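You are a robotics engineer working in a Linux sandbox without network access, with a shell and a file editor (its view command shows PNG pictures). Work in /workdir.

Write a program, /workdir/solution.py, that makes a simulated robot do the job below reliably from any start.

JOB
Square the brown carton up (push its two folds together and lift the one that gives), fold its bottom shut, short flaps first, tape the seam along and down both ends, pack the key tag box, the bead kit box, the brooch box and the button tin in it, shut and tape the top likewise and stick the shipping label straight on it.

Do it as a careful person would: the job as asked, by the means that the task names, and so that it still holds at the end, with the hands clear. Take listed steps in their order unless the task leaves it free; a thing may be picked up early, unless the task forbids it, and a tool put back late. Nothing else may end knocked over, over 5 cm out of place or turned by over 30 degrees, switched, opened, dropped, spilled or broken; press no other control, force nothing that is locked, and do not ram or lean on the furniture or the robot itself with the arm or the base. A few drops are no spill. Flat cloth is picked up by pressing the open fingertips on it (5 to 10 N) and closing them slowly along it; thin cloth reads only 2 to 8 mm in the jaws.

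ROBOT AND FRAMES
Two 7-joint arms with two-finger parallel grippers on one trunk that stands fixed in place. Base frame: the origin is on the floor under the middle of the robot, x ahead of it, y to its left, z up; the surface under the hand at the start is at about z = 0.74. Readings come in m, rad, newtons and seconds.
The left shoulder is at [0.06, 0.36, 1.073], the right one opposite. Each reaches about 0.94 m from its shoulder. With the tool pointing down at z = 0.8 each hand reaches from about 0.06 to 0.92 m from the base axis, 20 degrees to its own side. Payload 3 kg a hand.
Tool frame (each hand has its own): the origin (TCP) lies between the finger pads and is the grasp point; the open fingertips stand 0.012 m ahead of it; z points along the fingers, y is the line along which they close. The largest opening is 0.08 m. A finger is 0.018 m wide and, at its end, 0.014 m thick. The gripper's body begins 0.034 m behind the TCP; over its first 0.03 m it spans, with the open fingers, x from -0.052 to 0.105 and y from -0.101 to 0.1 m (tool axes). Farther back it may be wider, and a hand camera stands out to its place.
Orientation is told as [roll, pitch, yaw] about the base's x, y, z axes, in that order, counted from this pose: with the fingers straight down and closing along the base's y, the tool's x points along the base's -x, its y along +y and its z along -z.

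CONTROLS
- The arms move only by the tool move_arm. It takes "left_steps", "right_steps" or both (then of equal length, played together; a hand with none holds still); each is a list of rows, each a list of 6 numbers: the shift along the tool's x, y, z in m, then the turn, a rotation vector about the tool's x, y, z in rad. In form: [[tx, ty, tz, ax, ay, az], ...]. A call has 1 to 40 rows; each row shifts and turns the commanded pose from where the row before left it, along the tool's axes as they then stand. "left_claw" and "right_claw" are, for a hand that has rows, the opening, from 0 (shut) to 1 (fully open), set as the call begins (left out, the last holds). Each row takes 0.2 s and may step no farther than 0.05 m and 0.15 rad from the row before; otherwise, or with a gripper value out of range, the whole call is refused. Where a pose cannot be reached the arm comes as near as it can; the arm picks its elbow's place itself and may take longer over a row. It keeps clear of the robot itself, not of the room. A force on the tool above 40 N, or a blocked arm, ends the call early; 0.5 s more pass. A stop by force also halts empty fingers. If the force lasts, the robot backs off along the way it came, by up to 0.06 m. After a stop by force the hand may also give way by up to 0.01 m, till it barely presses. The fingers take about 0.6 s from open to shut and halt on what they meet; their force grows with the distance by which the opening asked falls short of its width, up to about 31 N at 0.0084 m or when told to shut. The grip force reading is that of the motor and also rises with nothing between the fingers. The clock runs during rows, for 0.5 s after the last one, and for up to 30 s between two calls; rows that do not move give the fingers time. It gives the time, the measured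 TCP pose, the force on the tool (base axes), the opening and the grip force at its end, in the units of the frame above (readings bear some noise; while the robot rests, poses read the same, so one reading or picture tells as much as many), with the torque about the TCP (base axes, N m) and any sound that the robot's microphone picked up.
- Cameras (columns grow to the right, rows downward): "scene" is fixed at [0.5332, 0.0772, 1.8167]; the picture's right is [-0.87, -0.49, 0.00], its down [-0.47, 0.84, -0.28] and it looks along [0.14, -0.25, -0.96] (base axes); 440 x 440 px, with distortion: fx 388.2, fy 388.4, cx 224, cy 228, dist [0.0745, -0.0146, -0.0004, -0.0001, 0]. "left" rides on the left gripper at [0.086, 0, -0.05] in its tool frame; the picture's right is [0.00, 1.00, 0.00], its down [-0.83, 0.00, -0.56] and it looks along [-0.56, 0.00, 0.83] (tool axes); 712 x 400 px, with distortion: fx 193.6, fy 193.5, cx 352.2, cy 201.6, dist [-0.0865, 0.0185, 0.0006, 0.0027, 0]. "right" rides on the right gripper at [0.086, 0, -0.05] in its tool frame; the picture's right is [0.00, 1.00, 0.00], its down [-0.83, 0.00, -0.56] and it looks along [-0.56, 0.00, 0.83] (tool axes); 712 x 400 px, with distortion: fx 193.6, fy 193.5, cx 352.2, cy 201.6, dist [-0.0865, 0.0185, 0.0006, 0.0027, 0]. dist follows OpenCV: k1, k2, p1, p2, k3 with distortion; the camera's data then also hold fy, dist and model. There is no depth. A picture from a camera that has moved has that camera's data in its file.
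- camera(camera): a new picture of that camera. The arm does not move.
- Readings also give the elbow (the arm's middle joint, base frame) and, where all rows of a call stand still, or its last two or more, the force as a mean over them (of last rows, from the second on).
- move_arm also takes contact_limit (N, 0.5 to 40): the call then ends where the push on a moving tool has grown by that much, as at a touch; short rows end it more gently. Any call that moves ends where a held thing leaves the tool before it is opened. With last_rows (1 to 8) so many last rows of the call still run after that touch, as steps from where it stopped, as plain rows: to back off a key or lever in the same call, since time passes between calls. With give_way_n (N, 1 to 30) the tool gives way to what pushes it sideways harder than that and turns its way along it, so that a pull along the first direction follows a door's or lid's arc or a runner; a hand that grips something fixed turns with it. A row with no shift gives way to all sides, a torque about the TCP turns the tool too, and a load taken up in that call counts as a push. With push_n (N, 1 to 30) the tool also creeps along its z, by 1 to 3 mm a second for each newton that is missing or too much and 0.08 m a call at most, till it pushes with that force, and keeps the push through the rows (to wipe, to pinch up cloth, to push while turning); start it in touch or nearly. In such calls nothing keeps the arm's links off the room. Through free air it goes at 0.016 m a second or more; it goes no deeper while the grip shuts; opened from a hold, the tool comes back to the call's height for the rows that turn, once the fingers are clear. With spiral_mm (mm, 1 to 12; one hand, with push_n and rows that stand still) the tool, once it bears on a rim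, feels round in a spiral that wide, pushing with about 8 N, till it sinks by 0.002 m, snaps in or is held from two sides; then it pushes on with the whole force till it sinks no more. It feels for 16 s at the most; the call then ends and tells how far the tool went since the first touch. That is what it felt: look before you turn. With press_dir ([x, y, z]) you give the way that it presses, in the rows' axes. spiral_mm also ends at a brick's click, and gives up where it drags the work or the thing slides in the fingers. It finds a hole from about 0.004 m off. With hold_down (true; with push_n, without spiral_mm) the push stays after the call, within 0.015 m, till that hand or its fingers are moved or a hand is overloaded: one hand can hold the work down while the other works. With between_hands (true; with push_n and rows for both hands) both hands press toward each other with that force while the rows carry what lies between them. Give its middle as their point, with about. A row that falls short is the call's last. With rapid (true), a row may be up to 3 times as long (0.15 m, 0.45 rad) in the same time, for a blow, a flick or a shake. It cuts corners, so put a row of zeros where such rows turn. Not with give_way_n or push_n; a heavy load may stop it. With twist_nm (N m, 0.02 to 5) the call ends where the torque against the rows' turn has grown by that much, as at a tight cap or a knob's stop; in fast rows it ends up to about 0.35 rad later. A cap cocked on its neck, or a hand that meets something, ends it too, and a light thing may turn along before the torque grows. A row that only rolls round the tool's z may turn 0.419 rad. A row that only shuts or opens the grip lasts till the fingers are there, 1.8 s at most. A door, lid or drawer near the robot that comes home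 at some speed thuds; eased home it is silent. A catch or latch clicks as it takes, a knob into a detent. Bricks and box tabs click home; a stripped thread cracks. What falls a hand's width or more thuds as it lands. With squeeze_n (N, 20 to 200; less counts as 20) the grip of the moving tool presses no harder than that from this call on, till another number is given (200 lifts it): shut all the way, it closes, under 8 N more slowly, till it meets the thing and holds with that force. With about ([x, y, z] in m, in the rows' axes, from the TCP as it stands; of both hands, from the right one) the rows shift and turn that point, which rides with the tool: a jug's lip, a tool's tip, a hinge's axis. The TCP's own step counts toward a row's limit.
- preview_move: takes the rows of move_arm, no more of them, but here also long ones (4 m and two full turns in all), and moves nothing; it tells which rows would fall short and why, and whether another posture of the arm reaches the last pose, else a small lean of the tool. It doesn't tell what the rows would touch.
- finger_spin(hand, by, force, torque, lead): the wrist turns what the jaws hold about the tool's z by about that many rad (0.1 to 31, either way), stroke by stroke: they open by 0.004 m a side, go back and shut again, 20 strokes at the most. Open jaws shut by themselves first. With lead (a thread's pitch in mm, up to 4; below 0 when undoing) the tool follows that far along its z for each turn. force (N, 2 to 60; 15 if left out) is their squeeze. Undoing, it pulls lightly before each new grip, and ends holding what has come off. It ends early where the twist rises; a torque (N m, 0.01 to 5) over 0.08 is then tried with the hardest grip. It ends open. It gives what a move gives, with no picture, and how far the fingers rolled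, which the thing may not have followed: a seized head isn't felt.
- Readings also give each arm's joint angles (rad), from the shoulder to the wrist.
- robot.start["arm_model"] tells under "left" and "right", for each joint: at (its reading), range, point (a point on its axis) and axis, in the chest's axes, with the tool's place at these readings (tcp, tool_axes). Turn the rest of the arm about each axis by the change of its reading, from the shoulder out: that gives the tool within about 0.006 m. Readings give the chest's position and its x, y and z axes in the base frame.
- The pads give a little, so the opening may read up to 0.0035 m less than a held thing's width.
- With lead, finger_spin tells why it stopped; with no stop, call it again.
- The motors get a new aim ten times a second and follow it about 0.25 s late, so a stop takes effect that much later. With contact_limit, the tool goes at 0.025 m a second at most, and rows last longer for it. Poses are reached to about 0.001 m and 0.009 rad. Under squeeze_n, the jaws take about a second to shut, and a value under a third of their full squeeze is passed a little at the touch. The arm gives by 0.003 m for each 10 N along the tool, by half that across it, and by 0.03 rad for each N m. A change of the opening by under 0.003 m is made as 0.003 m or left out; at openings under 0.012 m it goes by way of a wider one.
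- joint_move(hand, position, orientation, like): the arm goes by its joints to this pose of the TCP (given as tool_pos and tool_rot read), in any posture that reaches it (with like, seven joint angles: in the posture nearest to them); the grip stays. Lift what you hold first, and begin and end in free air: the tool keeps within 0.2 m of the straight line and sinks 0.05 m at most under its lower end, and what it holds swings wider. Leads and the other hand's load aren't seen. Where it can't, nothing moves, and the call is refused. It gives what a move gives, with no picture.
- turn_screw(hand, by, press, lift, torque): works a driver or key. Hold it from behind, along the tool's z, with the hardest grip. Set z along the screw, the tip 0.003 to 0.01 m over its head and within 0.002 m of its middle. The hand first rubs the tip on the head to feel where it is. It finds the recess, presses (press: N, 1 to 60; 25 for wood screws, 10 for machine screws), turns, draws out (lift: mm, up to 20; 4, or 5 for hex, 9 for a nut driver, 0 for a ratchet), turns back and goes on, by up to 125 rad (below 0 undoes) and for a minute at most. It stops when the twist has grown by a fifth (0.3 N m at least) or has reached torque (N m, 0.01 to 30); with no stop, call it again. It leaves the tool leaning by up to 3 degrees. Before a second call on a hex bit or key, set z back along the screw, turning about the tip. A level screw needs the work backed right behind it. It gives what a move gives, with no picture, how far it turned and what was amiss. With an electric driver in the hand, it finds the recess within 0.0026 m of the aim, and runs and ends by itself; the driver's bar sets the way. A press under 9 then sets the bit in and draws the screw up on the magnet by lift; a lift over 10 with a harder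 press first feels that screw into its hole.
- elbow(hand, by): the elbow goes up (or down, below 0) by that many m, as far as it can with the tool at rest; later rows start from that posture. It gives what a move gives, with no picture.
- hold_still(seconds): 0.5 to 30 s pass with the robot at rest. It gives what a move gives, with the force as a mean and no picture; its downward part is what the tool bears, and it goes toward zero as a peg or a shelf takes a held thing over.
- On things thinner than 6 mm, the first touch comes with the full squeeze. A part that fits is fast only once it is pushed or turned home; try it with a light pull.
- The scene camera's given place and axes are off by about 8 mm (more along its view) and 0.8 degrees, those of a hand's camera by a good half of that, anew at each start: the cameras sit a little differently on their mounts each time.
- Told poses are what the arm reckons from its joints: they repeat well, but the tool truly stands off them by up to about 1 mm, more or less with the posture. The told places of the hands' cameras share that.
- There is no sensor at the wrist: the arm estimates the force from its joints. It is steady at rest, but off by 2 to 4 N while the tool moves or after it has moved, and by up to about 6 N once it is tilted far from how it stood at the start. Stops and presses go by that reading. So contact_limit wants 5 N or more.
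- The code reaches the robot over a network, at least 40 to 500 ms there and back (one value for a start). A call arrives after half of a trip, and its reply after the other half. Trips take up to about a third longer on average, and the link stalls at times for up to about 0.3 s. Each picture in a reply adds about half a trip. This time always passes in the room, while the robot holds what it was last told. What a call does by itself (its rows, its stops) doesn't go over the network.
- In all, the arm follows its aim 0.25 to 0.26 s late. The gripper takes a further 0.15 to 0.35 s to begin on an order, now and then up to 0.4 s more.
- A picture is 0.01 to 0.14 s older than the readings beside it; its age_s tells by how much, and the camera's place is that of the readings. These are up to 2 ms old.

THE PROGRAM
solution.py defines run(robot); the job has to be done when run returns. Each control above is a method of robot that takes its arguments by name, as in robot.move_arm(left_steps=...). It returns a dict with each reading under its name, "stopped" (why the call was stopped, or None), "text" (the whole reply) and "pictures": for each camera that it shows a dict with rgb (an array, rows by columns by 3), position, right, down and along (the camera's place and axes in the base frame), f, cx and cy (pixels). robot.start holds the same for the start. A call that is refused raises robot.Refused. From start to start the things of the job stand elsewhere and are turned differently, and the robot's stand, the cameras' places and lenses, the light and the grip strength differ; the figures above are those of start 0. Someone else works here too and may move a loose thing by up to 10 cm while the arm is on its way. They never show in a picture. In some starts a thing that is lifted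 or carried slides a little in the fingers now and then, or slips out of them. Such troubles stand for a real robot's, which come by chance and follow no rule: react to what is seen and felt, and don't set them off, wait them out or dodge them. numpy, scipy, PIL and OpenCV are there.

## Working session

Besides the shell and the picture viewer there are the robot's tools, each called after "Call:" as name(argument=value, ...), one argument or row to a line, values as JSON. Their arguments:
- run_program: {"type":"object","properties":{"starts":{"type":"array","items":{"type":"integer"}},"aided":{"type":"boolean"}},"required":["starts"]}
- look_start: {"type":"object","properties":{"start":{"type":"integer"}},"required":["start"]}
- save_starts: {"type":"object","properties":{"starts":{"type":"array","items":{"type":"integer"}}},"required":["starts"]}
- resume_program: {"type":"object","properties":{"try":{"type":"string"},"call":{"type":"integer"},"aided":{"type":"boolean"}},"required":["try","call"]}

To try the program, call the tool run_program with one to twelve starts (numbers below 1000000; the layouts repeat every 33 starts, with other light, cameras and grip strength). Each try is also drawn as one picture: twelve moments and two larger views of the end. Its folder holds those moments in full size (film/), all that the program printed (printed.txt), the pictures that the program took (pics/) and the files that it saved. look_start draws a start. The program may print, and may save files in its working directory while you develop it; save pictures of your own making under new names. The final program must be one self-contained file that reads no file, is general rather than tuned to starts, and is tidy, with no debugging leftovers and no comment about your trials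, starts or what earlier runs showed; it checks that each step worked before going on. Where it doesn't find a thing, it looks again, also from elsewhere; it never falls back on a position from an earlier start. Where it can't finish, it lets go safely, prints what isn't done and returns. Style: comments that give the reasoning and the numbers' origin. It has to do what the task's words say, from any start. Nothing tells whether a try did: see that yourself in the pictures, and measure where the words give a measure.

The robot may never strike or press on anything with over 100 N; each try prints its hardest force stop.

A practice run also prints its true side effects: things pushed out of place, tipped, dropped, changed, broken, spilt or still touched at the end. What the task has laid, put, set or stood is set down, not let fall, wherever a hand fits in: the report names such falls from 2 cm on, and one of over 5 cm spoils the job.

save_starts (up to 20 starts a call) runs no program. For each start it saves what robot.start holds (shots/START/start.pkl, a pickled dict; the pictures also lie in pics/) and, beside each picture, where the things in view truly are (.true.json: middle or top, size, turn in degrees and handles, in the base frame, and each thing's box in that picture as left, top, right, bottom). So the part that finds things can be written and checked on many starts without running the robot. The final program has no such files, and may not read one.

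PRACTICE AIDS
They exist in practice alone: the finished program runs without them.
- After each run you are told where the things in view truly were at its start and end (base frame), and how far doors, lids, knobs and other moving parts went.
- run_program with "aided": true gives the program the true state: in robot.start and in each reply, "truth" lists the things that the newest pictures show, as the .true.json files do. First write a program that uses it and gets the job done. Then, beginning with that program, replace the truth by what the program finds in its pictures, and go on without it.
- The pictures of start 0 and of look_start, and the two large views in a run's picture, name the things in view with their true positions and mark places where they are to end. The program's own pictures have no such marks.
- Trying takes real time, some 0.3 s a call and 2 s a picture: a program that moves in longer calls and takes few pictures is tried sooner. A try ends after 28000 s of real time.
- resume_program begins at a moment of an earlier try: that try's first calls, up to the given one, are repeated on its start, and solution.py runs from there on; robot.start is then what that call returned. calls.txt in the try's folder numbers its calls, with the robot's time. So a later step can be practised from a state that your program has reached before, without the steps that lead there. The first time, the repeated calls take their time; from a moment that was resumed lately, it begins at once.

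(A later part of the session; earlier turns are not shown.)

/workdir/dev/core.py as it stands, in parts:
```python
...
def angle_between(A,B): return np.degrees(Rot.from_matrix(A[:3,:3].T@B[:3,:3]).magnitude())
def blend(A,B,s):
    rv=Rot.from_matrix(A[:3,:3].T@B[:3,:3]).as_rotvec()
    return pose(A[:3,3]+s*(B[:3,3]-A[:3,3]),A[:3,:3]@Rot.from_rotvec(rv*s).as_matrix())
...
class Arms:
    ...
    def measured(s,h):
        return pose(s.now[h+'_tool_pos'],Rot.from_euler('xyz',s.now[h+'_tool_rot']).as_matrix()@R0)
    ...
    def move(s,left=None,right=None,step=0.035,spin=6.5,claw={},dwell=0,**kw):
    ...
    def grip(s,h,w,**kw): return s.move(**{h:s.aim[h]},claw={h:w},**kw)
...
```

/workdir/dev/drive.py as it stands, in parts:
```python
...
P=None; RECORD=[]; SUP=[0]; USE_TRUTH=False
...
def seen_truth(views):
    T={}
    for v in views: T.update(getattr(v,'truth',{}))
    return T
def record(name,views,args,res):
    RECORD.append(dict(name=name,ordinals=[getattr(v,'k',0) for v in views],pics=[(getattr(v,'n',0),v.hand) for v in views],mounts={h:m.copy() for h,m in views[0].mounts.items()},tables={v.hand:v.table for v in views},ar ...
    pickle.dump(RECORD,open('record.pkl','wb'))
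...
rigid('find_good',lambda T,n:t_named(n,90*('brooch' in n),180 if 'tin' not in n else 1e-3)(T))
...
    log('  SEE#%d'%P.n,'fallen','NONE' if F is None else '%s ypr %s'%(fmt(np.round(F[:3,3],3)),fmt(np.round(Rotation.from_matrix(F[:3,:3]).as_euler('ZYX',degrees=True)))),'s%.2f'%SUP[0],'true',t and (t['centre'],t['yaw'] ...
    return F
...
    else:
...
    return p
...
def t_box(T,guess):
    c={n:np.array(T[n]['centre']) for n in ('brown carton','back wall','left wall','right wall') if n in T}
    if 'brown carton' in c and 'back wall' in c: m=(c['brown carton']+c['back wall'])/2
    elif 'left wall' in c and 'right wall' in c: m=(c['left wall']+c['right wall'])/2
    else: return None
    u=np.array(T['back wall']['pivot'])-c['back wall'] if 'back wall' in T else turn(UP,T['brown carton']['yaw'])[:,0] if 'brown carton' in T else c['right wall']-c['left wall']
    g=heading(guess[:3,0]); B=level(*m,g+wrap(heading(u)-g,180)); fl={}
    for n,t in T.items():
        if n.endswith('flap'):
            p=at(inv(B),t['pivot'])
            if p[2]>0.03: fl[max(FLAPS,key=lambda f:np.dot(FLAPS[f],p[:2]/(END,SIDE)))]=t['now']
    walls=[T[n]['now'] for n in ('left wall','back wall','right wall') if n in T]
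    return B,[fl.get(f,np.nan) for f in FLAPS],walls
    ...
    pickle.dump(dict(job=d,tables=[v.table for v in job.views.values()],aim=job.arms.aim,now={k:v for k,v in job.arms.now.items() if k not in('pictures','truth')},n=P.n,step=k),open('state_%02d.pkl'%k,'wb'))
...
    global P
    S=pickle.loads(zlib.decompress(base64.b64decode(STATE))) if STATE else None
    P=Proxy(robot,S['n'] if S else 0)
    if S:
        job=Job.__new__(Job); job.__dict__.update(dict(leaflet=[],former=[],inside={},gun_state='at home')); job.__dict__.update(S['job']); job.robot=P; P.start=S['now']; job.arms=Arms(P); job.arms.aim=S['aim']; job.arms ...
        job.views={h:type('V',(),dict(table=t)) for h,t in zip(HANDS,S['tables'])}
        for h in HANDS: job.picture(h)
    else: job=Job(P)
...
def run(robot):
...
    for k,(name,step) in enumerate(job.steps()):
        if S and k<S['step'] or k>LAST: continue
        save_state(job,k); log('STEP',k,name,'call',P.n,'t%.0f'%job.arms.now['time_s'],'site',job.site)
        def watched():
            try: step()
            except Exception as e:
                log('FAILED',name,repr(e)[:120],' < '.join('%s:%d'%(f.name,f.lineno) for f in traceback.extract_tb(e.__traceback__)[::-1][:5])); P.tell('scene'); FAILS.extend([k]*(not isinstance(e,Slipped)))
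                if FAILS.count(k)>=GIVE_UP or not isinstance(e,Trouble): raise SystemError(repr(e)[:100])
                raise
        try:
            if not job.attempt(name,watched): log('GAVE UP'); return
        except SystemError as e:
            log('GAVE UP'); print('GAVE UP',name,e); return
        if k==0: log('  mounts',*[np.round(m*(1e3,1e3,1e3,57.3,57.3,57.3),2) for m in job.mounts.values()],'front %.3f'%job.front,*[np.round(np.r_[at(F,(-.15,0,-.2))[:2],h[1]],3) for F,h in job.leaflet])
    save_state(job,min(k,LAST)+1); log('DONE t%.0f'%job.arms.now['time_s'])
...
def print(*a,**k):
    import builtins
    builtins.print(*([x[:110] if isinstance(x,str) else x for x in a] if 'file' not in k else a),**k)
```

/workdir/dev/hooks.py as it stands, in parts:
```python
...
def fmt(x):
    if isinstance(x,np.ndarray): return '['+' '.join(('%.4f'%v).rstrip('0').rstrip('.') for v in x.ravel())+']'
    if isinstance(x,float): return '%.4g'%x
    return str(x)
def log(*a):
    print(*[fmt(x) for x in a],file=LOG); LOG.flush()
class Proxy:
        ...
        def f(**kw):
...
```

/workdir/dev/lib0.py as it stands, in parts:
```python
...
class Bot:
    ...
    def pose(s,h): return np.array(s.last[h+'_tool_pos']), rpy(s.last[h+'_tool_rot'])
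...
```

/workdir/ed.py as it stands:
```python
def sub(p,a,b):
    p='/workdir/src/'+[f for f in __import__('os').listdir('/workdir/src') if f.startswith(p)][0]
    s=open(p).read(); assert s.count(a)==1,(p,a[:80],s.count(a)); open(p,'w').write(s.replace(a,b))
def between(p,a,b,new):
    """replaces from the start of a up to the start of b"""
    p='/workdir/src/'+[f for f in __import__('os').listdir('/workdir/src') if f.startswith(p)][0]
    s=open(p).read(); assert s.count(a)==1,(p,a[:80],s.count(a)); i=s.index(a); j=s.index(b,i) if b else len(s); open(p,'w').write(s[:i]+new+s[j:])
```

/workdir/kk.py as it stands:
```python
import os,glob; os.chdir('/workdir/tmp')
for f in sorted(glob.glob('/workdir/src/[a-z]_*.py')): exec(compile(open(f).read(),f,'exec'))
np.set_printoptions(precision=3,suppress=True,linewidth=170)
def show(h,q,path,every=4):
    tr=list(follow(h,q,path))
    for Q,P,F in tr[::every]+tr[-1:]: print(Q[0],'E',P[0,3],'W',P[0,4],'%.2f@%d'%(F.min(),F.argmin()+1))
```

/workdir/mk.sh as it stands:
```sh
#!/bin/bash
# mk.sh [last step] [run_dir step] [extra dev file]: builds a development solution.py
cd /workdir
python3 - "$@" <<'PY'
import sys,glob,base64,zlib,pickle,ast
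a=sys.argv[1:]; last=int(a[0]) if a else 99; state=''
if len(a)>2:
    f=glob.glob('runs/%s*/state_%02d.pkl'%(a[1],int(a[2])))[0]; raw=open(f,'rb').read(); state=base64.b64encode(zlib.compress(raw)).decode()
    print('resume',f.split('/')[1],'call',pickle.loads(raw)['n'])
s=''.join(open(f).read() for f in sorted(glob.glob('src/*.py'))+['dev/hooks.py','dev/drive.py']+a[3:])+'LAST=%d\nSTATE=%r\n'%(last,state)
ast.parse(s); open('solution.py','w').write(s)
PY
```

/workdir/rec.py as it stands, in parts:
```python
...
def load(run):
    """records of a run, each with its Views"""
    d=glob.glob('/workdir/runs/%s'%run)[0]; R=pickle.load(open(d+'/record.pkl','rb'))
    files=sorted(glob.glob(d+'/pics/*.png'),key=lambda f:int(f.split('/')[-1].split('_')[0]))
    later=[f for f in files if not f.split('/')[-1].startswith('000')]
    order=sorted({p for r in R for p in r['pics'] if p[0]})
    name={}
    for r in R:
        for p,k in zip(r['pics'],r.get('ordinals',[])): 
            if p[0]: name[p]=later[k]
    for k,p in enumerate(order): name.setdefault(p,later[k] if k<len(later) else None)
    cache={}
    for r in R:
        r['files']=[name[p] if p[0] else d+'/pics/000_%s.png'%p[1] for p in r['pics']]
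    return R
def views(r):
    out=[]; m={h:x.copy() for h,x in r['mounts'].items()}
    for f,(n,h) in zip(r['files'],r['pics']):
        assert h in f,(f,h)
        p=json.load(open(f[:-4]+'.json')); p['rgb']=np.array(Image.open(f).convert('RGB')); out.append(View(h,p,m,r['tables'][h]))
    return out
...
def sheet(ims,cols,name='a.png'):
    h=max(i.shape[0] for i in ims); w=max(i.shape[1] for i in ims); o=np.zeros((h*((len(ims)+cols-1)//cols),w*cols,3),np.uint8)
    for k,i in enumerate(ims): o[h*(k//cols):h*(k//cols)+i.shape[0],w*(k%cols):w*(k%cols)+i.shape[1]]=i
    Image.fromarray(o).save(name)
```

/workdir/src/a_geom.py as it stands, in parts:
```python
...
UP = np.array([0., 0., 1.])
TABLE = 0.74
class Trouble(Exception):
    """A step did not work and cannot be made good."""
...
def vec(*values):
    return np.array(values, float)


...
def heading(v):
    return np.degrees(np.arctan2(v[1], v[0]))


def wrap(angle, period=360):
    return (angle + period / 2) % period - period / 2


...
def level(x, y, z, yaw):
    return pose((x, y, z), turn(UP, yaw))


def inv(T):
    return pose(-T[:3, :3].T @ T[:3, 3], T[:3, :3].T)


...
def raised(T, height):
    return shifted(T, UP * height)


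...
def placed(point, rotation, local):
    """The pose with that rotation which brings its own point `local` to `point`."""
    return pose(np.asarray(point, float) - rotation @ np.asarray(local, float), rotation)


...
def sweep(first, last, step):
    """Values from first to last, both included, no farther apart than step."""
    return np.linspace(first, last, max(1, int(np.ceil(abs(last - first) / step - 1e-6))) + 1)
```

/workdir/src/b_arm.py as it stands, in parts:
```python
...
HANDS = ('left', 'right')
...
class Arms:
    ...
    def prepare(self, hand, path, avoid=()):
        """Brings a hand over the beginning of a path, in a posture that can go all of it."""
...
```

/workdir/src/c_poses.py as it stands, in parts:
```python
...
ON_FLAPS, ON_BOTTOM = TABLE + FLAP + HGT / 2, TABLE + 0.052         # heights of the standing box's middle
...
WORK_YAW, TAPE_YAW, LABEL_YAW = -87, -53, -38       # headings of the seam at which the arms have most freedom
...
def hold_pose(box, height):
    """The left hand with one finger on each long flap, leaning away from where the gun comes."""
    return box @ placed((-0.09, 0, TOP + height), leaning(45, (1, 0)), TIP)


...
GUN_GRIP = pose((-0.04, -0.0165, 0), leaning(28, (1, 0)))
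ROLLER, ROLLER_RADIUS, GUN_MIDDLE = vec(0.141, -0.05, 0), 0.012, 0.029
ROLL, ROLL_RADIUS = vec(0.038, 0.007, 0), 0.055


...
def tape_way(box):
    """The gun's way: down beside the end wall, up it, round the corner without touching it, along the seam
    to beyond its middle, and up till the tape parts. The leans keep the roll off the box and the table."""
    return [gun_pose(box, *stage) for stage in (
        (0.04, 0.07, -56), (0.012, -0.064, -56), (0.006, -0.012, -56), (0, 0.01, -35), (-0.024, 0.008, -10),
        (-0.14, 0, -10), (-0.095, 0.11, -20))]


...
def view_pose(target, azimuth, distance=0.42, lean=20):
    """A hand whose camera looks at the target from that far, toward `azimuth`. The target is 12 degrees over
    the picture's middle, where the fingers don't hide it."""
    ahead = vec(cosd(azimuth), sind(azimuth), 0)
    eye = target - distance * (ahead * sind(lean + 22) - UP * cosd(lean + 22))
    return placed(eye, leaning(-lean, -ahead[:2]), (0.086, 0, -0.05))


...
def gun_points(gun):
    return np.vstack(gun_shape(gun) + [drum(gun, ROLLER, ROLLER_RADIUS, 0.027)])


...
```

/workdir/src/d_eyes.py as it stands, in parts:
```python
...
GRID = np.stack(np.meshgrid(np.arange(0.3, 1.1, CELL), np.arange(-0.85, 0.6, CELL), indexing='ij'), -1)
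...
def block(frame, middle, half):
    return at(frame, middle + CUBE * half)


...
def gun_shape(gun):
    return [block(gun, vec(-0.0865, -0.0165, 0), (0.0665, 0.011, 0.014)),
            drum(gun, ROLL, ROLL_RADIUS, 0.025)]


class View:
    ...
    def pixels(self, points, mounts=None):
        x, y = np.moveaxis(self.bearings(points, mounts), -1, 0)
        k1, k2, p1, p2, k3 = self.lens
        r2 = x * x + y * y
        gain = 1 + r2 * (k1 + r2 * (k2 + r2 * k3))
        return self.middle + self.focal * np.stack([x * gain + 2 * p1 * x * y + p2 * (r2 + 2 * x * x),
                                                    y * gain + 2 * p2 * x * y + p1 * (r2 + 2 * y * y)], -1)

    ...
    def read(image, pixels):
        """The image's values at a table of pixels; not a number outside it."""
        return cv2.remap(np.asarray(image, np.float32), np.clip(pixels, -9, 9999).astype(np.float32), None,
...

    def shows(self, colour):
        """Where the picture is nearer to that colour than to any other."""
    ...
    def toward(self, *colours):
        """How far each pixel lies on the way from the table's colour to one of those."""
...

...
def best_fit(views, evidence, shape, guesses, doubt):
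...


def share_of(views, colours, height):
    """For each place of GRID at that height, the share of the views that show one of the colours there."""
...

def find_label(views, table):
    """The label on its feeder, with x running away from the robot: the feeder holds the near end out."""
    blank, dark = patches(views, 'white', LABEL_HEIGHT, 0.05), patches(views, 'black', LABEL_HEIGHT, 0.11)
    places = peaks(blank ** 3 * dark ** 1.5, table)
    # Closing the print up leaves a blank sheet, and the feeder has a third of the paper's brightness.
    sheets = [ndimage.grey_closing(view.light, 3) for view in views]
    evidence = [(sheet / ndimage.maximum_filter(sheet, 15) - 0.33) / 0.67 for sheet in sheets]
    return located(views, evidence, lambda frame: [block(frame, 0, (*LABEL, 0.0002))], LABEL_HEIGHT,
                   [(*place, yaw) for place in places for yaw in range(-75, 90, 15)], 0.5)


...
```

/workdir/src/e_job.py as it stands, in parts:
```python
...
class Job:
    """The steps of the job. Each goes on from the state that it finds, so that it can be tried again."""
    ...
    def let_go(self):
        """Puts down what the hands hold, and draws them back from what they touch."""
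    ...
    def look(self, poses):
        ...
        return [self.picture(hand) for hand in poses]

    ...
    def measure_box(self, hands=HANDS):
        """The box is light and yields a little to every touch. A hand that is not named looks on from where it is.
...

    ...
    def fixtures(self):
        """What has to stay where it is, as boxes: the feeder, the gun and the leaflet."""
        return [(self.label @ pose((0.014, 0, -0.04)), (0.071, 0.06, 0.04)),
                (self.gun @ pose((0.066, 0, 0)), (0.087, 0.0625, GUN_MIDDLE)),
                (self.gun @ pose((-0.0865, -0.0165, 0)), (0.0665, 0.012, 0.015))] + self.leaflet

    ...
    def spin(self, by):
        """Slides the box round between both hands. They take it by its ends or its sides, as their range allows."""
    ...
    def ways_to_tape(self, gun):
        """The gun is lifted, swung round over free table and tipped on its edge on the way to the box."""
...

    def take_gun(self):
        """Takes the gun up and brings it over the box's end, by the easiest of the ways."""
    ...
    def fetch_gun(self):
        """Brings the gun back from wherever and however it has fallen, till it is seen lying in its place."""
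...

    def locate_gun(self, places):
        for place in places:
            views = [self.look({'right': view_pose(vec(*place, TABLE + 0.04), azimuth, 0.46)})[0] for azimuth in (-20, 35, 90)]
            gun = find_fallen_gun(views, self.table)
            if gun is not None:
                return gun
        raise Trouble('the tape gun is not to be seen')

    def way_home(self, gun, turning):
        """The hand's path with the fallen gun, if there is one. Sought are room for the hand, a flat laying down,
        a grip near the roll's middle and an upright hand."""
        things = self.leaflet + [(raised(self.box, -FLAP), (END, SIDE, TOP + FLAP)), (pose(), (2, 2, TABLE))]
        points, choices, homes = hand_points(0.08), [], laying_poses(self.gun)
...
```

```bash
cd /workdir && grep -n "def fetch_gun\|def rake\|def way_home\|def gun_grips\|def find_fallen_gun\|gun_astray" src/*.py dev/drive.py; python3 - <<'E'
s=open('/workdir/dev/drive.py').read()
if 'find_fallen_gun' not in s:
    s=s.replace("def t_box(T,guess):","""_ffg=find_fallen_gun
def find_fallen_gun(views,table):
    F=_ffg(views,table); record('find_fallen_gun',views,(table,),F); t=seen_truth(views).get('red tape gun')
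    log('  SEE#%d'%P.n,'fallen','NONE' if F is None else '%s ypr %s'%(fmt(np.round(F[:3,3],3)),fmt(np.round(Rotation.from_matrix(F[:3,:3]).as_euler('ZYX',degrees=True)))),'s%.2f'%SUP[0],'true',t and (t['centre'],t['yaw'],t['tilt']))
    return F
_way_home=Job.way_home
def way_home(self,gun,turning):
    p=_way_home(self,gun,turning)
    if p is None: log('  PLAN none')
    else:
        g=inv(gun)@p[1]; L=inv(self.gun)@p[-2]@inv(g); log('  PLAN grip',np.round(g[:3,3],3),'z',np.round(g[:3,2],2),'laid ypr',np.round(Rotation.from_matrix(L[:3,:3]).as_euler('ZYX',degrees=True)))
    return p
Job.way_home=way_home
def t_box(T,guess):""").replace("gun_astray=None","gun_state='at home'")
    s=s.replace("""def run(robot):
    global P
""","""def restore(robot):
    global P
""").replace("""    else: job=Job(P)
    for k,(name,step)""","""    else: job=Job(P)
    return job,S
def run(robot):
    job,S=restore(robot)
    for k,(name,step)""")
    open('/workdir/dev/drive.py','w').write(s)
E
cat > dev/drops.py <<'E'
def recover(job):
    for _ in range(3):
        try:
            job.let_go(); job.fetch_gun(); log('RECOVERED'); return True
        except Trouble as e:
            log('FAILED fetch',repr(e)[:120],' < '.join('%s:%d'%(f.name,f.lineno) for f in traceback.extract_tb(e.__traceback__)[::-1][:5]))
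    log('GAVE UP'); return False
def run(robot):
    job,S=restore(robot); arms=job.arms
    if CALL: P.n=CALL+2
    arms.now=P.hold_still(seconds=0.5); arms.aim={h:arms.measured(h) for h in HANDS}
    if BOX:
        job.box=level(*BOX[:2],ON_FLAPS,BOX[2]); job.flaps=np.full(4,90.); job.gun_state='astray'
        if not recover(job): return
    for stage,share in DROPS:
        log('DROP',stage,share,'call',P.n)
        try:
            job.measure_box(); job.spin(TAPE_YAW-heading(job.box[:3,0]))
            arms.prepare('right', [raised(job.gun, 0.17) @ GUN_GRIP, job.gun @ GUN_GRIP])
            arms.prepare('left', [hold_pose(job.box, 0.08), hold_pose(job.box, 0)])
            arms.move({'left': hold_pose(job.box, 0.07)}, opening={'left': 0.08})
            arms.move({'left': hold_pose(job.box, -0.007)}, step=0.008)
            job.take_gun()
            way=[g@GUN_GRIP for g in tape_way(job.box)]
            if stage<0:
                mid=job.ways_to_tape(job.gun)[2][1]; arms.move({'right':blend(arms.aim['right'],mid,share)},step=0.03,spin=6)
            else:
                way=[raised(T,0.006)for T in way]; way=[arms.aim['right']]+way
                arms.move({'right':way[1:stage+1]+[blend(way[stage],way[stage+1],share)]},step=0.02,spin=5)
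            arms.grip({'right':0.08})
        except Trouble as e: log('FAILED drop',repr(e)[:100])
        if not recover(job): return
    log('DONE')
E
cat > dev/dA.py <<'E'
CALL=243; BOX=(0.541,-0.117,-54); DROPS=[(1,0.9),(-1,0.4),(5,0.6)]
E
./mk.sh 99 111_start13 5 dev/drops.py dev/dA.py
```

```text
src/c_poses.py:149:def gun_grips():
src/d_eyes.py:297:def find_fallen_gun(views, table):
src/e_job.py:576:    def fetch_gun(self):
src/e_job.py:606:    def way_home(self, gun, turning):
src/e_job.py:622:    def rake(self, gun, way):
dev/drive.py:94:        job=Job.__new__(Job); job.__dict__.update(dict(leaflet=[],former=[],inside={},gun_astray=None)); job.__dict__.update(S['job']); job.robot=P; P.start=S['now']; job.arms=Arms(P); job.arms.aim=S['aim']; job.arms.fixtures=job.fixtures() if S['step'] else []
resume 111_start13 call 181
```

Call:
resume_program(
  try="111_start13",
  call=243,
  aided=true,
)

```text
start 13: the program ran to its end; ended at 1355 s after 311 calls; force stops 4, the hardest at 55 N; side effects: none; picture: runs/112_start13/film.png
truly, at the start (base frame, m): brown carton middle [0.625, -0.175, 0.742], turned -90.0 degrees; key tag box middle [0.713, 0.14, 0.754], turned -6.0 degrees; brown carton inside top [0.58, -0.175, 0.818], turned -90.0 degrees; bead kit box middle [0.518, -0.006, 0.757], turned 67.0 degrees; brooch box middle [0.457, 0.146, 0.756], turned 78.0 degrees; button tin middle [0.597, 0.182, 0.754], turned 148.0 degrees; shipping label middle [0.76, 0.04, 0.815], turned -90.0 degrees; brown carton back wall middle [0.625, -0.325, 0.751], turned to 178.0 degrees (shut 90.0, open 0.0); brown carton back top flap middle [0.714, -0.325, 0.751], turned to 0.0 degrees (shut 90.0, open 0.0); brown carton back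 bottom flap middle [0.536, -0.325, 0.751], turned to 0.0 degrees (shut 90.0, open 0.0); brown carton right wall middle [0.625, -0.36, 0.744], turned to 2.0 degrees (shut 90.0, open 0.0); brown carton left wall middle [0.625, -0.14, 0.748], turned to 2.0 degrees (shut 90.0, open 0.0); brown carton front top flap middle [0.714, -0.175, 0.742], turned to 0.0 degrees (shut 90.0, open 0.0); brown carton front bottom flap middle [0.536, -0.175, 0.742], turned to 0.0 degrees (shut 90.0, open 0.0); brown carton left top flap middle [0.71, -0.14, 0.748], turned to 0.0 degrees (shut 90.0, open 0.0); brown carton right bottom flap middle [0.54, -0.36, 0.744], turned to -0.0 degrees (shut 90.0, open 0.0)
truly, at the end (base frame, m): brown carton middle [0.452, -0.101, 0.866], turned -53.0 degrees; key tag box middle [0.713, 0.14, 0.754], turned -6.0 degrees; brown carton inside top [0.513, -0.055, 0.911], turned -53.0 degrees; bead kit box middle [0.74, 0.24, 0.757], turned 0.0 degrees; brooch box middle [0.479, 0.26, 0.756], turned 90.0 degrees; button tin middle [0.641, 0.239, 0.754], turned 151.0 degrees; shipping label middle [0.76, 0.04, 0.815], turned -90.0 degrees; brown carton back bottom flap middle [0.548, -0.036, 0.917], turned to 90.3 degrees (shut 90.0, open 0.0); brown carton back wall middle [0.578, -0.014, 0.866], turned to 92.1 degrees (shut 90.0, open 0.0); brown carton right bottom flap middle [0.56, -0.116, 0.913], turned to 90.0 degrees (shut 90.0, open 0.0); brown carton right wall middle [0.582, -0.147, 0.866], turned to 87.9 degrees (shut 90.0, open 0.0); brown carton front bottom flap middle [0.482, -0.078, 0.917], turned to 90.3 degrees (shut 90.0, open 0.0); brown carton back top flap middle [0.575, -0.016, 0.778], turned to 5.2 degrees (shut 90.0,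 open 0.0); brown carton left bottom flap middle [0.47, 0.001, 0.913], turned to 90.0 degrees (shut 90.0, open 0.0); brown carton right top flap middle [0.582, -0.148, 0.781], turned to -1.0 degrees (shut 90.0, open 0.0); brown carton left wall middle [0.448, 0.032, 0.866], turned to 87.9 degrees (shut 90.0, open 0.0)
truly, parts that move: brown carton back wall turns from 90 (shut) to 0 (open) degrees: 178 at the start, 45 to 178 on the way, 92.1 at the end; brown carton back top flap turns from 90 (shut) to 0 (open) degrees: 0 at the start, -0.5 to 6 on the way, 5.2 at the end; brown carton back bottom flap turns from 90 (shut) to 0 (open) degrees: 0 at the start, 0 to 90.4 on the way, 90.3 at the end; brown carton right wall turns from 90 (shut) to 0 (open) degrees: 2 at the start, 2 to 135 on the way, 87.9 at the end; brown carton left wall turns from 90 (shut) to 0 (open) degrees: 2 at the start, 2 to 135 on the way, 87.9 at the end; brown carton front top flap turns from 90 (shut) to 0 (open) degrees: 0 at the start, 0 to 4 on the way, 0.3 at the end; brown carton front bottom flap turns from 90 (shut) to 0 (open) degrees: 0 at the start, -0.2 to 90.3 on the way, 90.3 at the end; brown carton left top flap turns from 90 (shut) to 0 (open) degrees: 0 at the start, 0 to 0.2 on the way, 0.2 at the end
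```

```bash
cd /workdir && grep -vE "^#" runs/112_start13/log.txt | cut -c1-200; grep -E "passed its|thud|heard" runs/112_start13/log.txt | cut -c1-180
```

```text
  SEE#264 fallen [0.843 -0.431 0.802] ypr [141 -25 -143] s0.49 true ([0.835, -0.431, 0.789], 136.0, 90)
  PLAN grip [0.032 -0.028 0] z [0.17 0.98 0] laid ypr [0 0 -40]
FAILED fetch Trouble('the tape gun is not in the hand') grip_gun:1550 < fetch_gun:1603 < recover:1961
  SEE#283 fallen [0.831 -0.395 0.785] ypr [134 -18 -94] s0.52 true ([0.83, -0.401, 0.789], 136.0, 90)
  PLAN grip [0.044 -0.028 0] z [-0.17 0.98 -0] laid ypr [0 0 -52]
  SEE#306 fallen NONE s0.18 true ([0.644, -0.558, 0.769], 15.0, 0)
  SEE#317 fallen NONE s0.17 true ([0.644, -0.558, 0.769], 15.0, 0)
  SEE#328 fallen [0.645 -0.56 0.768] ypr [18 -0 4] s0.70 true None
RECOVERED
DROP 1 0.9 call 328
  SEE#334 box at [0.548 -0.115 -48.854] skew 1 flaps [87 87 91 92] e -0.3 -0.7 1.3 s0.60 true z0.866 [90 90 90 90] walls [88 92 88]
  SEE#348 box at [0.547 -0.113 -51.014] skew 1 flaps [86 86 91 93] e -0.4 -0.6 1.4 s0.62 true z0.866 [90 90 90 90] walls [88 92 88]
  SEE#356 gun at [0.643 -0.558 16.143] e -0.7 0.5 1.1 s0.78
FAILED drop Slipped('what was held has left the hand')
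  SEE#379 fallen NONE s0.28 true ([0.645, -0.582, 0.769], 31.0, 0)
  SEE#390 fallen NONE s0.18 true ([0.645, -0.582, 0.769], 31.0, 0)
  SEE#401 fallen [0.708 -0.59 0.76] ypr [144 -2 180] s0.46 true None
  PLAN none
  SEE#417 fallen NONE s0.17 true ([0.584, -0.505, 0.769], 32.0, 0)
  SEE#428 fallen NONE s0.13 true ([0.584, -0.505, 0.769], 32.0, 0)
  SEE#439 fallen [0.586 -0.507 0.766] ypr [33 1 3] s0.66 true ([0.584, -0.505, 0.769], 32.0, 0)
  PLAN grip [-0.045 -0.016 0] z [-0 -0 -1] laid ypr [0 0 0]
  SEE#460 fallen NONE s0.13 true ([0.636, -0.557, 0.769], 11.0, 0)
  SEE#471 fallen NONE s0.16 true ([0.636, -0.557, 0.769], 11.0, 0)
  SEE#482 fallen [0.639 -0.557 0.767] ypr [13 1 2] s0.70 true None
RECOVERED
DROP -1 0.4 call 482
  SEE#488 box at [0.546 -0.113 -50.945] skew 1 flaps [86 85 91 93] e -0.3 -0.5 1.5 s0.62 true z0.866 [90 90 90 90] walls [88 92 88]
  SEE#497 gun at [0.635 -0.556 12.446] e -1.3 1.2 1.4 s0.75
  SEE#522 fallen [0.604 -0.083 0.837] ypr [66 47 21] s0.33 true ([0.684, -0.33, 0.767], 39.0, 176)
  PLAN none
FAILED fetch Trouble('stopped in row 16 (right hand): the force on the tool passed its limit at 47 N (the readings are from after the arrive:307 < move:290 < rake:1639 < fetch_gun:1599 < recover:1961
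  SEE#537 fallen [0.611 -0.065 0.835] ypr [17 48 -17] s0.34 true ([0.671, -0.321, 0.768], 37.0, 174)
  PLAN none
FAILED fetch Trouble('stopped in row 16 (right hand): the force on the tool passed its limit at 55 N (the readings are from after the arrive:307 < move:290 < rake:1639 < fetch_gun:1599 < recover:1961
  SEE#552 fallen [0.605 -0.03 0.828] ypr [24 49 -10] s0.37 true ([0.66, -0.313, 0.768], 35.0, 174)
  PLAN none
FAILED fetch Trouble('stopped in row 16 (right hand): the force on the tool passed its limit at 47 N (the readings are from after the arrive:307 < move:290 < rake:1639 < fetch_gun:1599 < recover:1961
GAVE UP
#505 t1231  R [0.719 -0.413 1.078] F[-0.3 1.4 -0.9] w0.0794 >> heard: thud
#524 t1279  R [0.613 -0.077 0.934] F[-0.1 1.4 3.6] w0.0293 >> stopped in row 16 (right hand): the force on the tool passed its limit at 47 N (the readings are from after the stop);
FAILED fetch Trouble('stopped in row 16 (right hand): the force on the tool passed its limit at 47 N (the readings are from after the arrive:307 < move:290 < rake:1639 < fetch_gun:
#539 t1316  R [0.636 -0.078 0.934] F[1.3 -0.2 3.9] w0.0300 >> stopped in row 16 (right hand): the force on the tool passed its limit at 55 N (the readings are from after the stop);
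FAILED fetch Trouble('stopped in row 16 (right hand): the force on the tool passed its limit at 55 N (the readings are from after the arrive:307 < move:290 < rake:1639 < fetch_gun:
#554 t1355  R [0.628 -0.048 0.929] F[-0.9 1.7 -0.4] w0.0304 >> stopped in row 16 (right hand): the force on the tool passed its limit at 47 N (the readings are from after the stop)
FAILED fetch Trouble('stopped in row 16 (right hand): the force on the tool passed its limit at 47 N (the readings are from after the arrive:307 < move:290 < rake:1639 < fetch_gun:
```

```bash
cd /workdir && cat > tmp/f4.py <<'E'
exec(open('/workdir/rec.py').read())
R=[r for r in load('112_start13') if r['name']=='find_fallen_gun']
ims=[]
for k in (0,2,7,14):
    for v,f in zip(views(R[k]),R[k]['files']):
        im=np.array(Image.open(f).convert('RGB')); m=im.copy(); m[v.shows('orange')]=(255,255,0); m[v.shows('red')]=(255,0,255)
        ims.append(cv2.resize(m,None,fx=0.66,fy=0.66,interpolation=cv2.INTER_AREA))
sheet(ims,3); print(len(R))
E
python3 tmp/f4.py
```

```text
17
```

View /workdir/tmp/a.png

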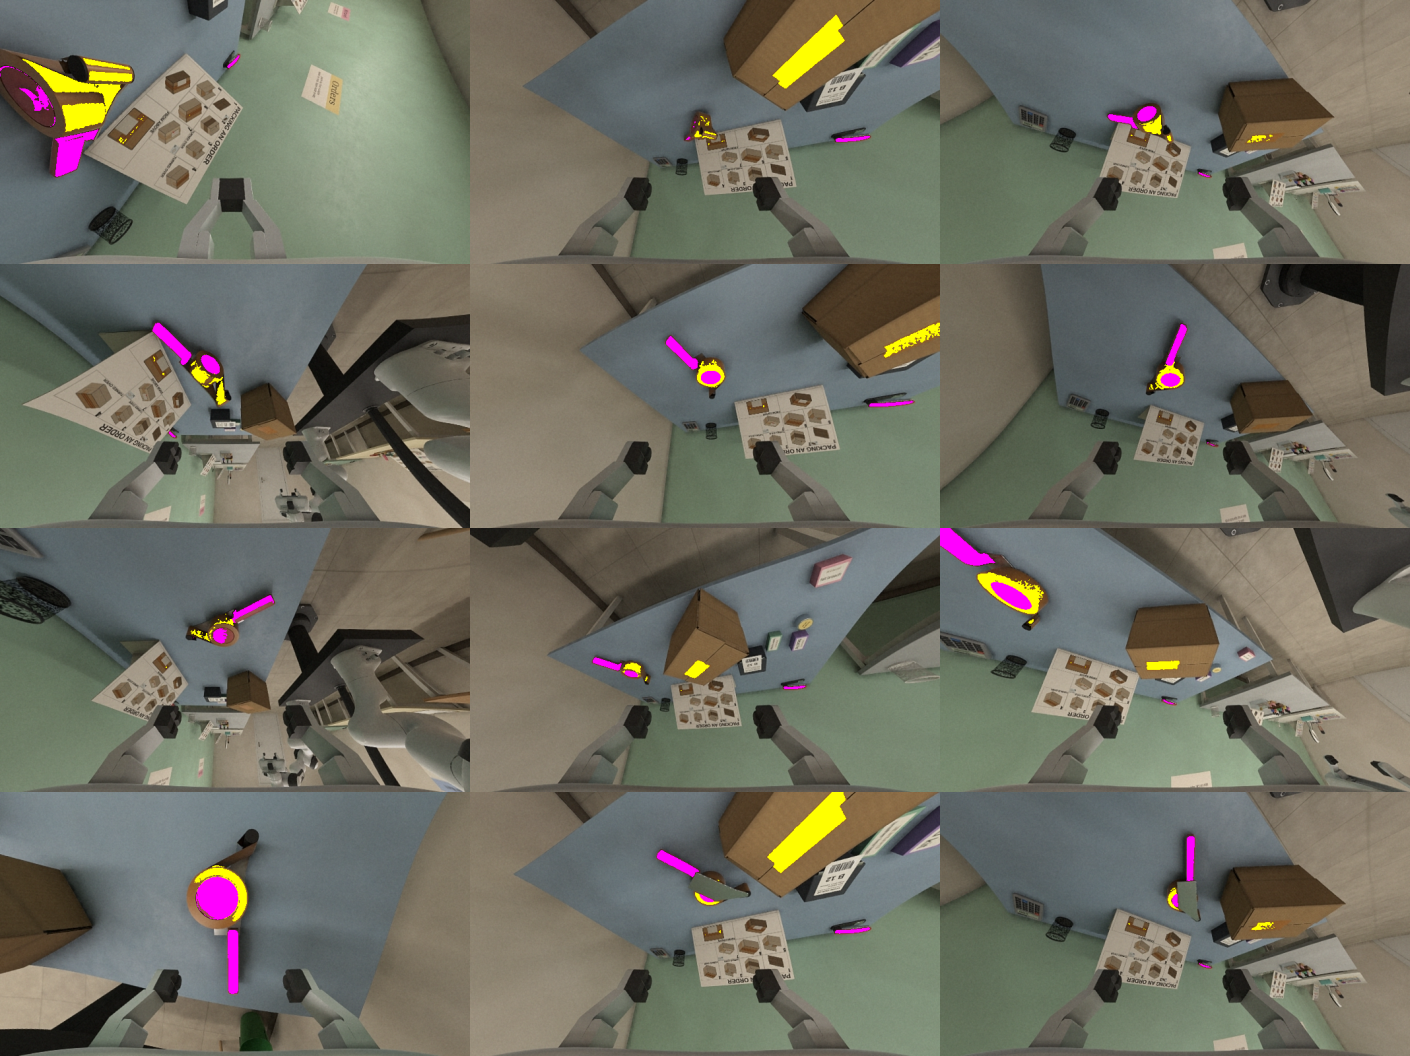

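```bash
cd /workdir && ls runs/112_start13/pics/*.png | head -6; python3 - <<'E'
s=open('/workdir/rec.py').read()
s=s.replace("""    order=sorted(""","""    total=max(k for r in R for k in r['ordinals'])
    hands=[(k,p[1]) for r in R for p,k in zip(r['pics'],r['ordinals']) if p[0]]
    for skip in range(4):
        if all(k+skip<len(later) and h in later[k+skip].split('/')[-1] for k,h in hands): break
    later=later[skip:]
    order=sorted(""")
open('/workdir/rec.py','w').write(s)
exec(open('/workdir/ed.py').read())
between('d','def find_fallen_gun(views, table):','def find_label','''def find_fallen_gun(views, table):
    """The gun however it lies or stands. Its handle is the straight bar on which the views agree best to be red."""
    def frame(numbers):
        return placed(numbers[:3], Rotation.from_euler('ZYX', numbers[3:], degrees=True).as_matrix(), HANDLE)
    heights = TABLE + sweep(0.02, 0.25, 0.01)
    red = np.dstack([share_of(views, ['red'], height) * table for height in heights])
    cells = np.argwhere(red > max(red.max() - 0.4, 0.3))
    if not len(cells):
        return None
    middles = np.c_[GRID[tuple(cells[:, :2].T)], heights[cells[:, 2]]][::len(cells) // 1500 + 1]
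    reds, bars = [ndimage.gaussian_filter(1. * view.shows('red'), 2) for view in views], []
    for yaw in range(0, 180, 10):
        for pitch in range(-60, 61, 15):
            bar = middles[:, None] + np.outer(sweep(-0.06, 0.06, 0.012), frame((0, 0, 0, yaw, pitch, 0))[:3, 0])
            redness = np.nansum([view.read(image, view.pixels(bar)) for view, image in zip(views, reds)], (0, 2))
            bars.append((redness.max(), *middles[redness.argmax()], yaw, pitch))
    _, *middle, yaw, pitch = max(bars)
    guesses = [(*middle, *ahead, roll) for ahead in ((yaw, pitch), (yaw + 180, -pitch)) for roll in range(0, 360, 30)]
    numbers, support = best_fit(views, [1.3 * view.toward('red', 'orange') for view in views],
                                lambda numbers: gun_shape(frame(numbers)), guesses, (0.02, 0.02, 0.02, 10, 10, 15))
    return frame(numbers) if support >= 0.4 else None


''')
sub('c','''ROLL, ROLL_RADIUS = vec(0.038, 0.007, 0), 0.055
''','''ROLL, ROLL_RADIUS, HANDLE = vec(0.038, 0.007, 0), 0.055, vec(-0.0865, -0.0165, 0)
''')
sub('d','block(gun, vec(-0.0865, -0.0165, 0), (0.0665','block(gun, HANDLE, (0.0665')
sub('e','self.gun @ pose((-0.0865, -0.0165, 0))','self.gun @ pose(HANDLE)')
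E
cat > tmp/f5.py <<'E'
exec(open('/workdir/rec.py').read())
import time
SUP=[]
_fit=fit
def fit(*a,**k):
    r=_fit(*a,**k); SUP.append(r); return r
ims=[]
for run in sys.argv[1:]:
  for r in load(run):
    if r['name']!='find_fallen_gun': continue
    V=views(r); t0=time.time(); SUP.clear(); F=find_fallen_gun(V,r['args'][0]); t=r['truth'].get('red tape gun')
    n,s=SUP[-1] if SUP else (np.zeros(6),0)
    rot=lambda n:pose(rotation=Rotation.from_euler('ZYX',n[3:],degrees=True).as_matrix())
    other=max([x[1] for x in SUP if angle_between(rot(x[0]),rot(n))>25]+[0])
    G=placed(n[:3],rot(n)[:3,:3],HANDLE)
    print(r['pics'][-1][0],'NONE' if F is None else 'ok  ',G[:3,3],np.round(wrap(n[3:])),'s%.2f other %.2f'%(s,other),t and (t['centre'],t['yaw'],t['tilt']),'%.0fs'%(time.time()-t0),flush=True)
E
python3 tmp/f5.py 112_start13
```

```text
runs/112_start13/pics/289_scene.png
runs/112_start13/pics/290_left.png
runs/112_start13/pics/291_right.png
runs/112_start13/pics/304_right.png
runs/112_start13/pics/308_right.png
runs/112_start13/pics/311_right.png
264 ok   [ 0.835 -0.431  0.788] [137. -21. -91.] s0.66 other 0.53 ([0.835, -0.431, 0.789], 136.0, 90) 2s
283 ok   [ 0.831 -0.402  0.788] [137. -21. -91.] s0.67 other 0.54 ([0.83, -0.401, 0.789], 136.0, 90) 2s
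306 ok   [ 0.645 -0.558  0.768] [16.  0.  0.] s0.67 other 0.41 ([0.644, -0.558, 0.769], 15.0, 0) 2s
317 ok   [ 0.644 -0.558  0.768] [16.  0.  0.] s0.66 other 0.39 ([0.644, -0.558, 0.769], 15.0, 0) 2s
328 ok   [ 0.595 -0.638  0.736] [ -63.   40. -175.] s0.42 other 0.28 None 2s
379 NONE [ 0.655 -0.661  0.632] [ -36.   67. -158.] s0.34 other 0.30 ([0.645, -0.582, 0.769], 31.0, 0) 2s
390 ok   [ 0.645 -0.582  0.768] [32.  1.  1.] s0.73 other 0.43 ([0.645, -0.582, 0.769], 31.0, 0) 2s
401 ok   [ 0.621 -0.68   0.736] [-61.  35. 179.] s0.51 other 0.38 None 2s
417 ok   [ 0.583 -0.505  0.769] [33.  0.  0.] s0.67 other 0.43 ([0.584, -0.505, 0.769], 32.0, 0) 2s
428 ok   [ 0.583 -0.505  0.769] [33.  0.  1.] s0.69 other 0.43 ([0.584, -0.505, 0.769], 32.0, 0) 2s
439 ok   [ 0.644 -0.505  0.763] [130.  -3.   1.] s0.50 other 0.27 ([0.584, -0.505, 0.769], 32.0, 0) 2s
460 ok   [ 0.636 -0.556  0.768] [12.  0. -1.] s0.71 other 0.42 ([0.636, -0.557, 0.769], 11.0, 0) 2s
471 ok   [ 0.636 -0.556  0.768] [12.  0. -1.] s0.70 other 0.41 ([0.636, -0.557, 0.769], 11.0, 0) 2s
482 NONE [ 0.533 -0.52   0.824] [130. -34. -19.] s0.33 other 0.29 None 2s
522 ok   [ 0.685 -0.331  0.768] [  39.   -3. -179.] s0.56 other 0.44 ([0.684, -0.33, 0.767], 39.0, 176) 2s
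537 ok   [ 0.673 -0.324  0.769] [ 37.  -2. 177.] s0.54 other 0.42 ([0.671, -0.321, 0.768], 37.0, 174) 2s
552 ok   [ 0.662 -0.316  0.767] [ 35.  -2. 177.] s0.55 other 0.40 ([0.66, -0.313, 0.768], 35.0, 174) 2s
```

```bash
cd /workdir && python3 - <<'E'
exec(open('/workdir/ed.py').read())
between('e','    def locate_gun(self, places):','    def way_home','''    def locate_gun(self, places):
        """Looks round one place after the other. What is seen far off the pictures' middle is looked at again."""
        for _ in range(6):
            place, *places = places
            views = [self.look({'right': view_pose(vec(*place, TABLE + 0.04), azimuth, 0.46)})[0] for azimuth in (-20, 35, 90)]
            gun = find_fallen_gun(views, self.table)
            if gun is not None and np.linalg.norm(gun[:2, 3] - place) < 0.13:
                return gun
            places = places + [place] if gun is None else [gun[:2, 3]] + places
        raise Trouble('the tape gun is not to be seen')

''')
sub('d',"    return frame(numbers) if support >= 0.4 else None","    return frame(numbers) if support >= 0.4 and gun_points(frame(numbers))[:, 2].min() > TABLE - 0.015 else None")
E
cat > dev/dA.py <<'E'
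CALL=243; BOX=(0.541,-0.117,-54); DROPS=[(-1,0.4),(5,0.6),(3,0.5),(6,0.8),(0,0.5)]
E
./mk.sh 99 111_start13 5 dev/drops.py dev/dA.py
```

```text
resume 111_start13 call 181
```

Call:
resume_program(
  try="111_start13",
  call=243,
  aided=true,
)

```text
start 13: the program ran to its end; ended at 1952 s after 562 calls; force stops 0; side effects: order tape gun is still touched; picture: runs/113_start13/film.png
truly, at the start (base frame, m): brown carton middle [0.625, -0.175, 0.742], turned -90.0 degrees; key tag box middle [0.713, 0.14, 0.754], turned -6.0 degrees; brown carton inside top [0.58, -0.175, 0.818], turned -90.0 degrees; bead kit box middle [0.518, -0.006, 0.757], turned 67.0 degrees; brooch box middle [0.457, 0.146, 0.756], turned 78.0 degrees; button tin middle [0.597, 0.182, 0.754], turned 148.0 degrees; shipping label middle [0.76, 0.04, 0.815], turned -90.0 degrees; brown carton back wall middle [0.625, -0.325, 0.751], turned to 178.0 degrees (shut 90.0, open 0.0); brown carton back top flap middle [0.714, -0.325, 0.751], turned to 0.0 degrees (shut 90.0, open 0.0); brown carton back bottom flap middle [0.536, -0.325, 0.751], turned to 0.0 degrees (shut 90.0, open 0.0); brown carton right wall middle [0.625, -0.36, 0.744], turned to 2.0 degrees (shut 90.0, open 0.0); brown carton left wall middle [0.625, -0.14, 0.748], turned to 2.0 degrees (shut 90.0, open 0.0); brown carton front top flap middle [0.714, -0.175, 0.742], turned to 0.0 degrees (shut 90.0, open 0.0); brown carton front bottom flap middle [0.536, -0.175, 0.742], turned to 0.0 degrees (shut 90.0, open 0.0); brown carton left top flap middle [0.71, -0.14, 0.748], turned to 0.0 degrees (shut 90.0, open 0.0); brown carton right bottom flap middle [0.54, -0.36, 0.744], turned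 to -0.0 degrees (shut 90.0, open 0.0)
truly, at the end (base frame, m): brown carton middle [0.473, -0.143, 0.866], turned -51.0 degrees; key tag box middle [0.713, 0.14, 0.754], turned -6.0 degrees; brown carton inside top [0.533, -0.095, 0.911], turned -51.0 degrees; bead kit box middle [0.74, 0.24, 0.757], turned 0.0 degrees; button tin middle [0.641, 0.239, 0.754], turned 151.0 degrees; shipping label middle [0.76, 0.04, 0.815], turned -90.0 degrees; red tape gun middle [0.714, -0.542, 0.841], turned 1.0 degrees; brown carton right wall middle [0.605, -0.184, 0.866], turned to 87.8 degrees (shut 90.0, open 0.0); brown carton right bottom flap middle [0.582, -0.153, 0.913], turned to 90.9 degrees (shut 90.0, open 0.0)
truly, parts that move: brown carton back wall turns from 90 (shut) to 0 (open) degrees: 178 at the start, 92.1 to 178 on the way, 92.2 at the end; brown carton back top flap turns from 90 (shut) to 0 (open) degrees: 0 at the start, 0 to 1.2 on the way, 0.8 at the end; brown carton back bottom flap turns from 90 (shut) to 0 (open) degrees: 0 at the start, 0 to 90.4 on the way, 90.3 at the end; brown carton right wall turns from 90 (shut) to 0 (open) degrees: 2 at the start, 2 to 87.9 on the way, 87.8 at the end; brown carton left wall turns from 90 (shut) to 0 (open) degrees: 2 at the start, 2 to 87.9 on the way, 87.8 at the end; brown carton front top flap turns from 90 (shut) to 0 (open) degrees: 0 at the start, 0 to 1.3 on the way, 0.5 at the end; brown carton front bottom flap turns from 90 (shut) to 0 (open) degrees: 0 at the start, 0 to 90.4 on the way, 90.4 at the end; brown carton left top flap turns from 90 (shut) to 0 (open) degrees: 0 at the start, 0 to 0.2 on the way, 0.2 at the end
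```

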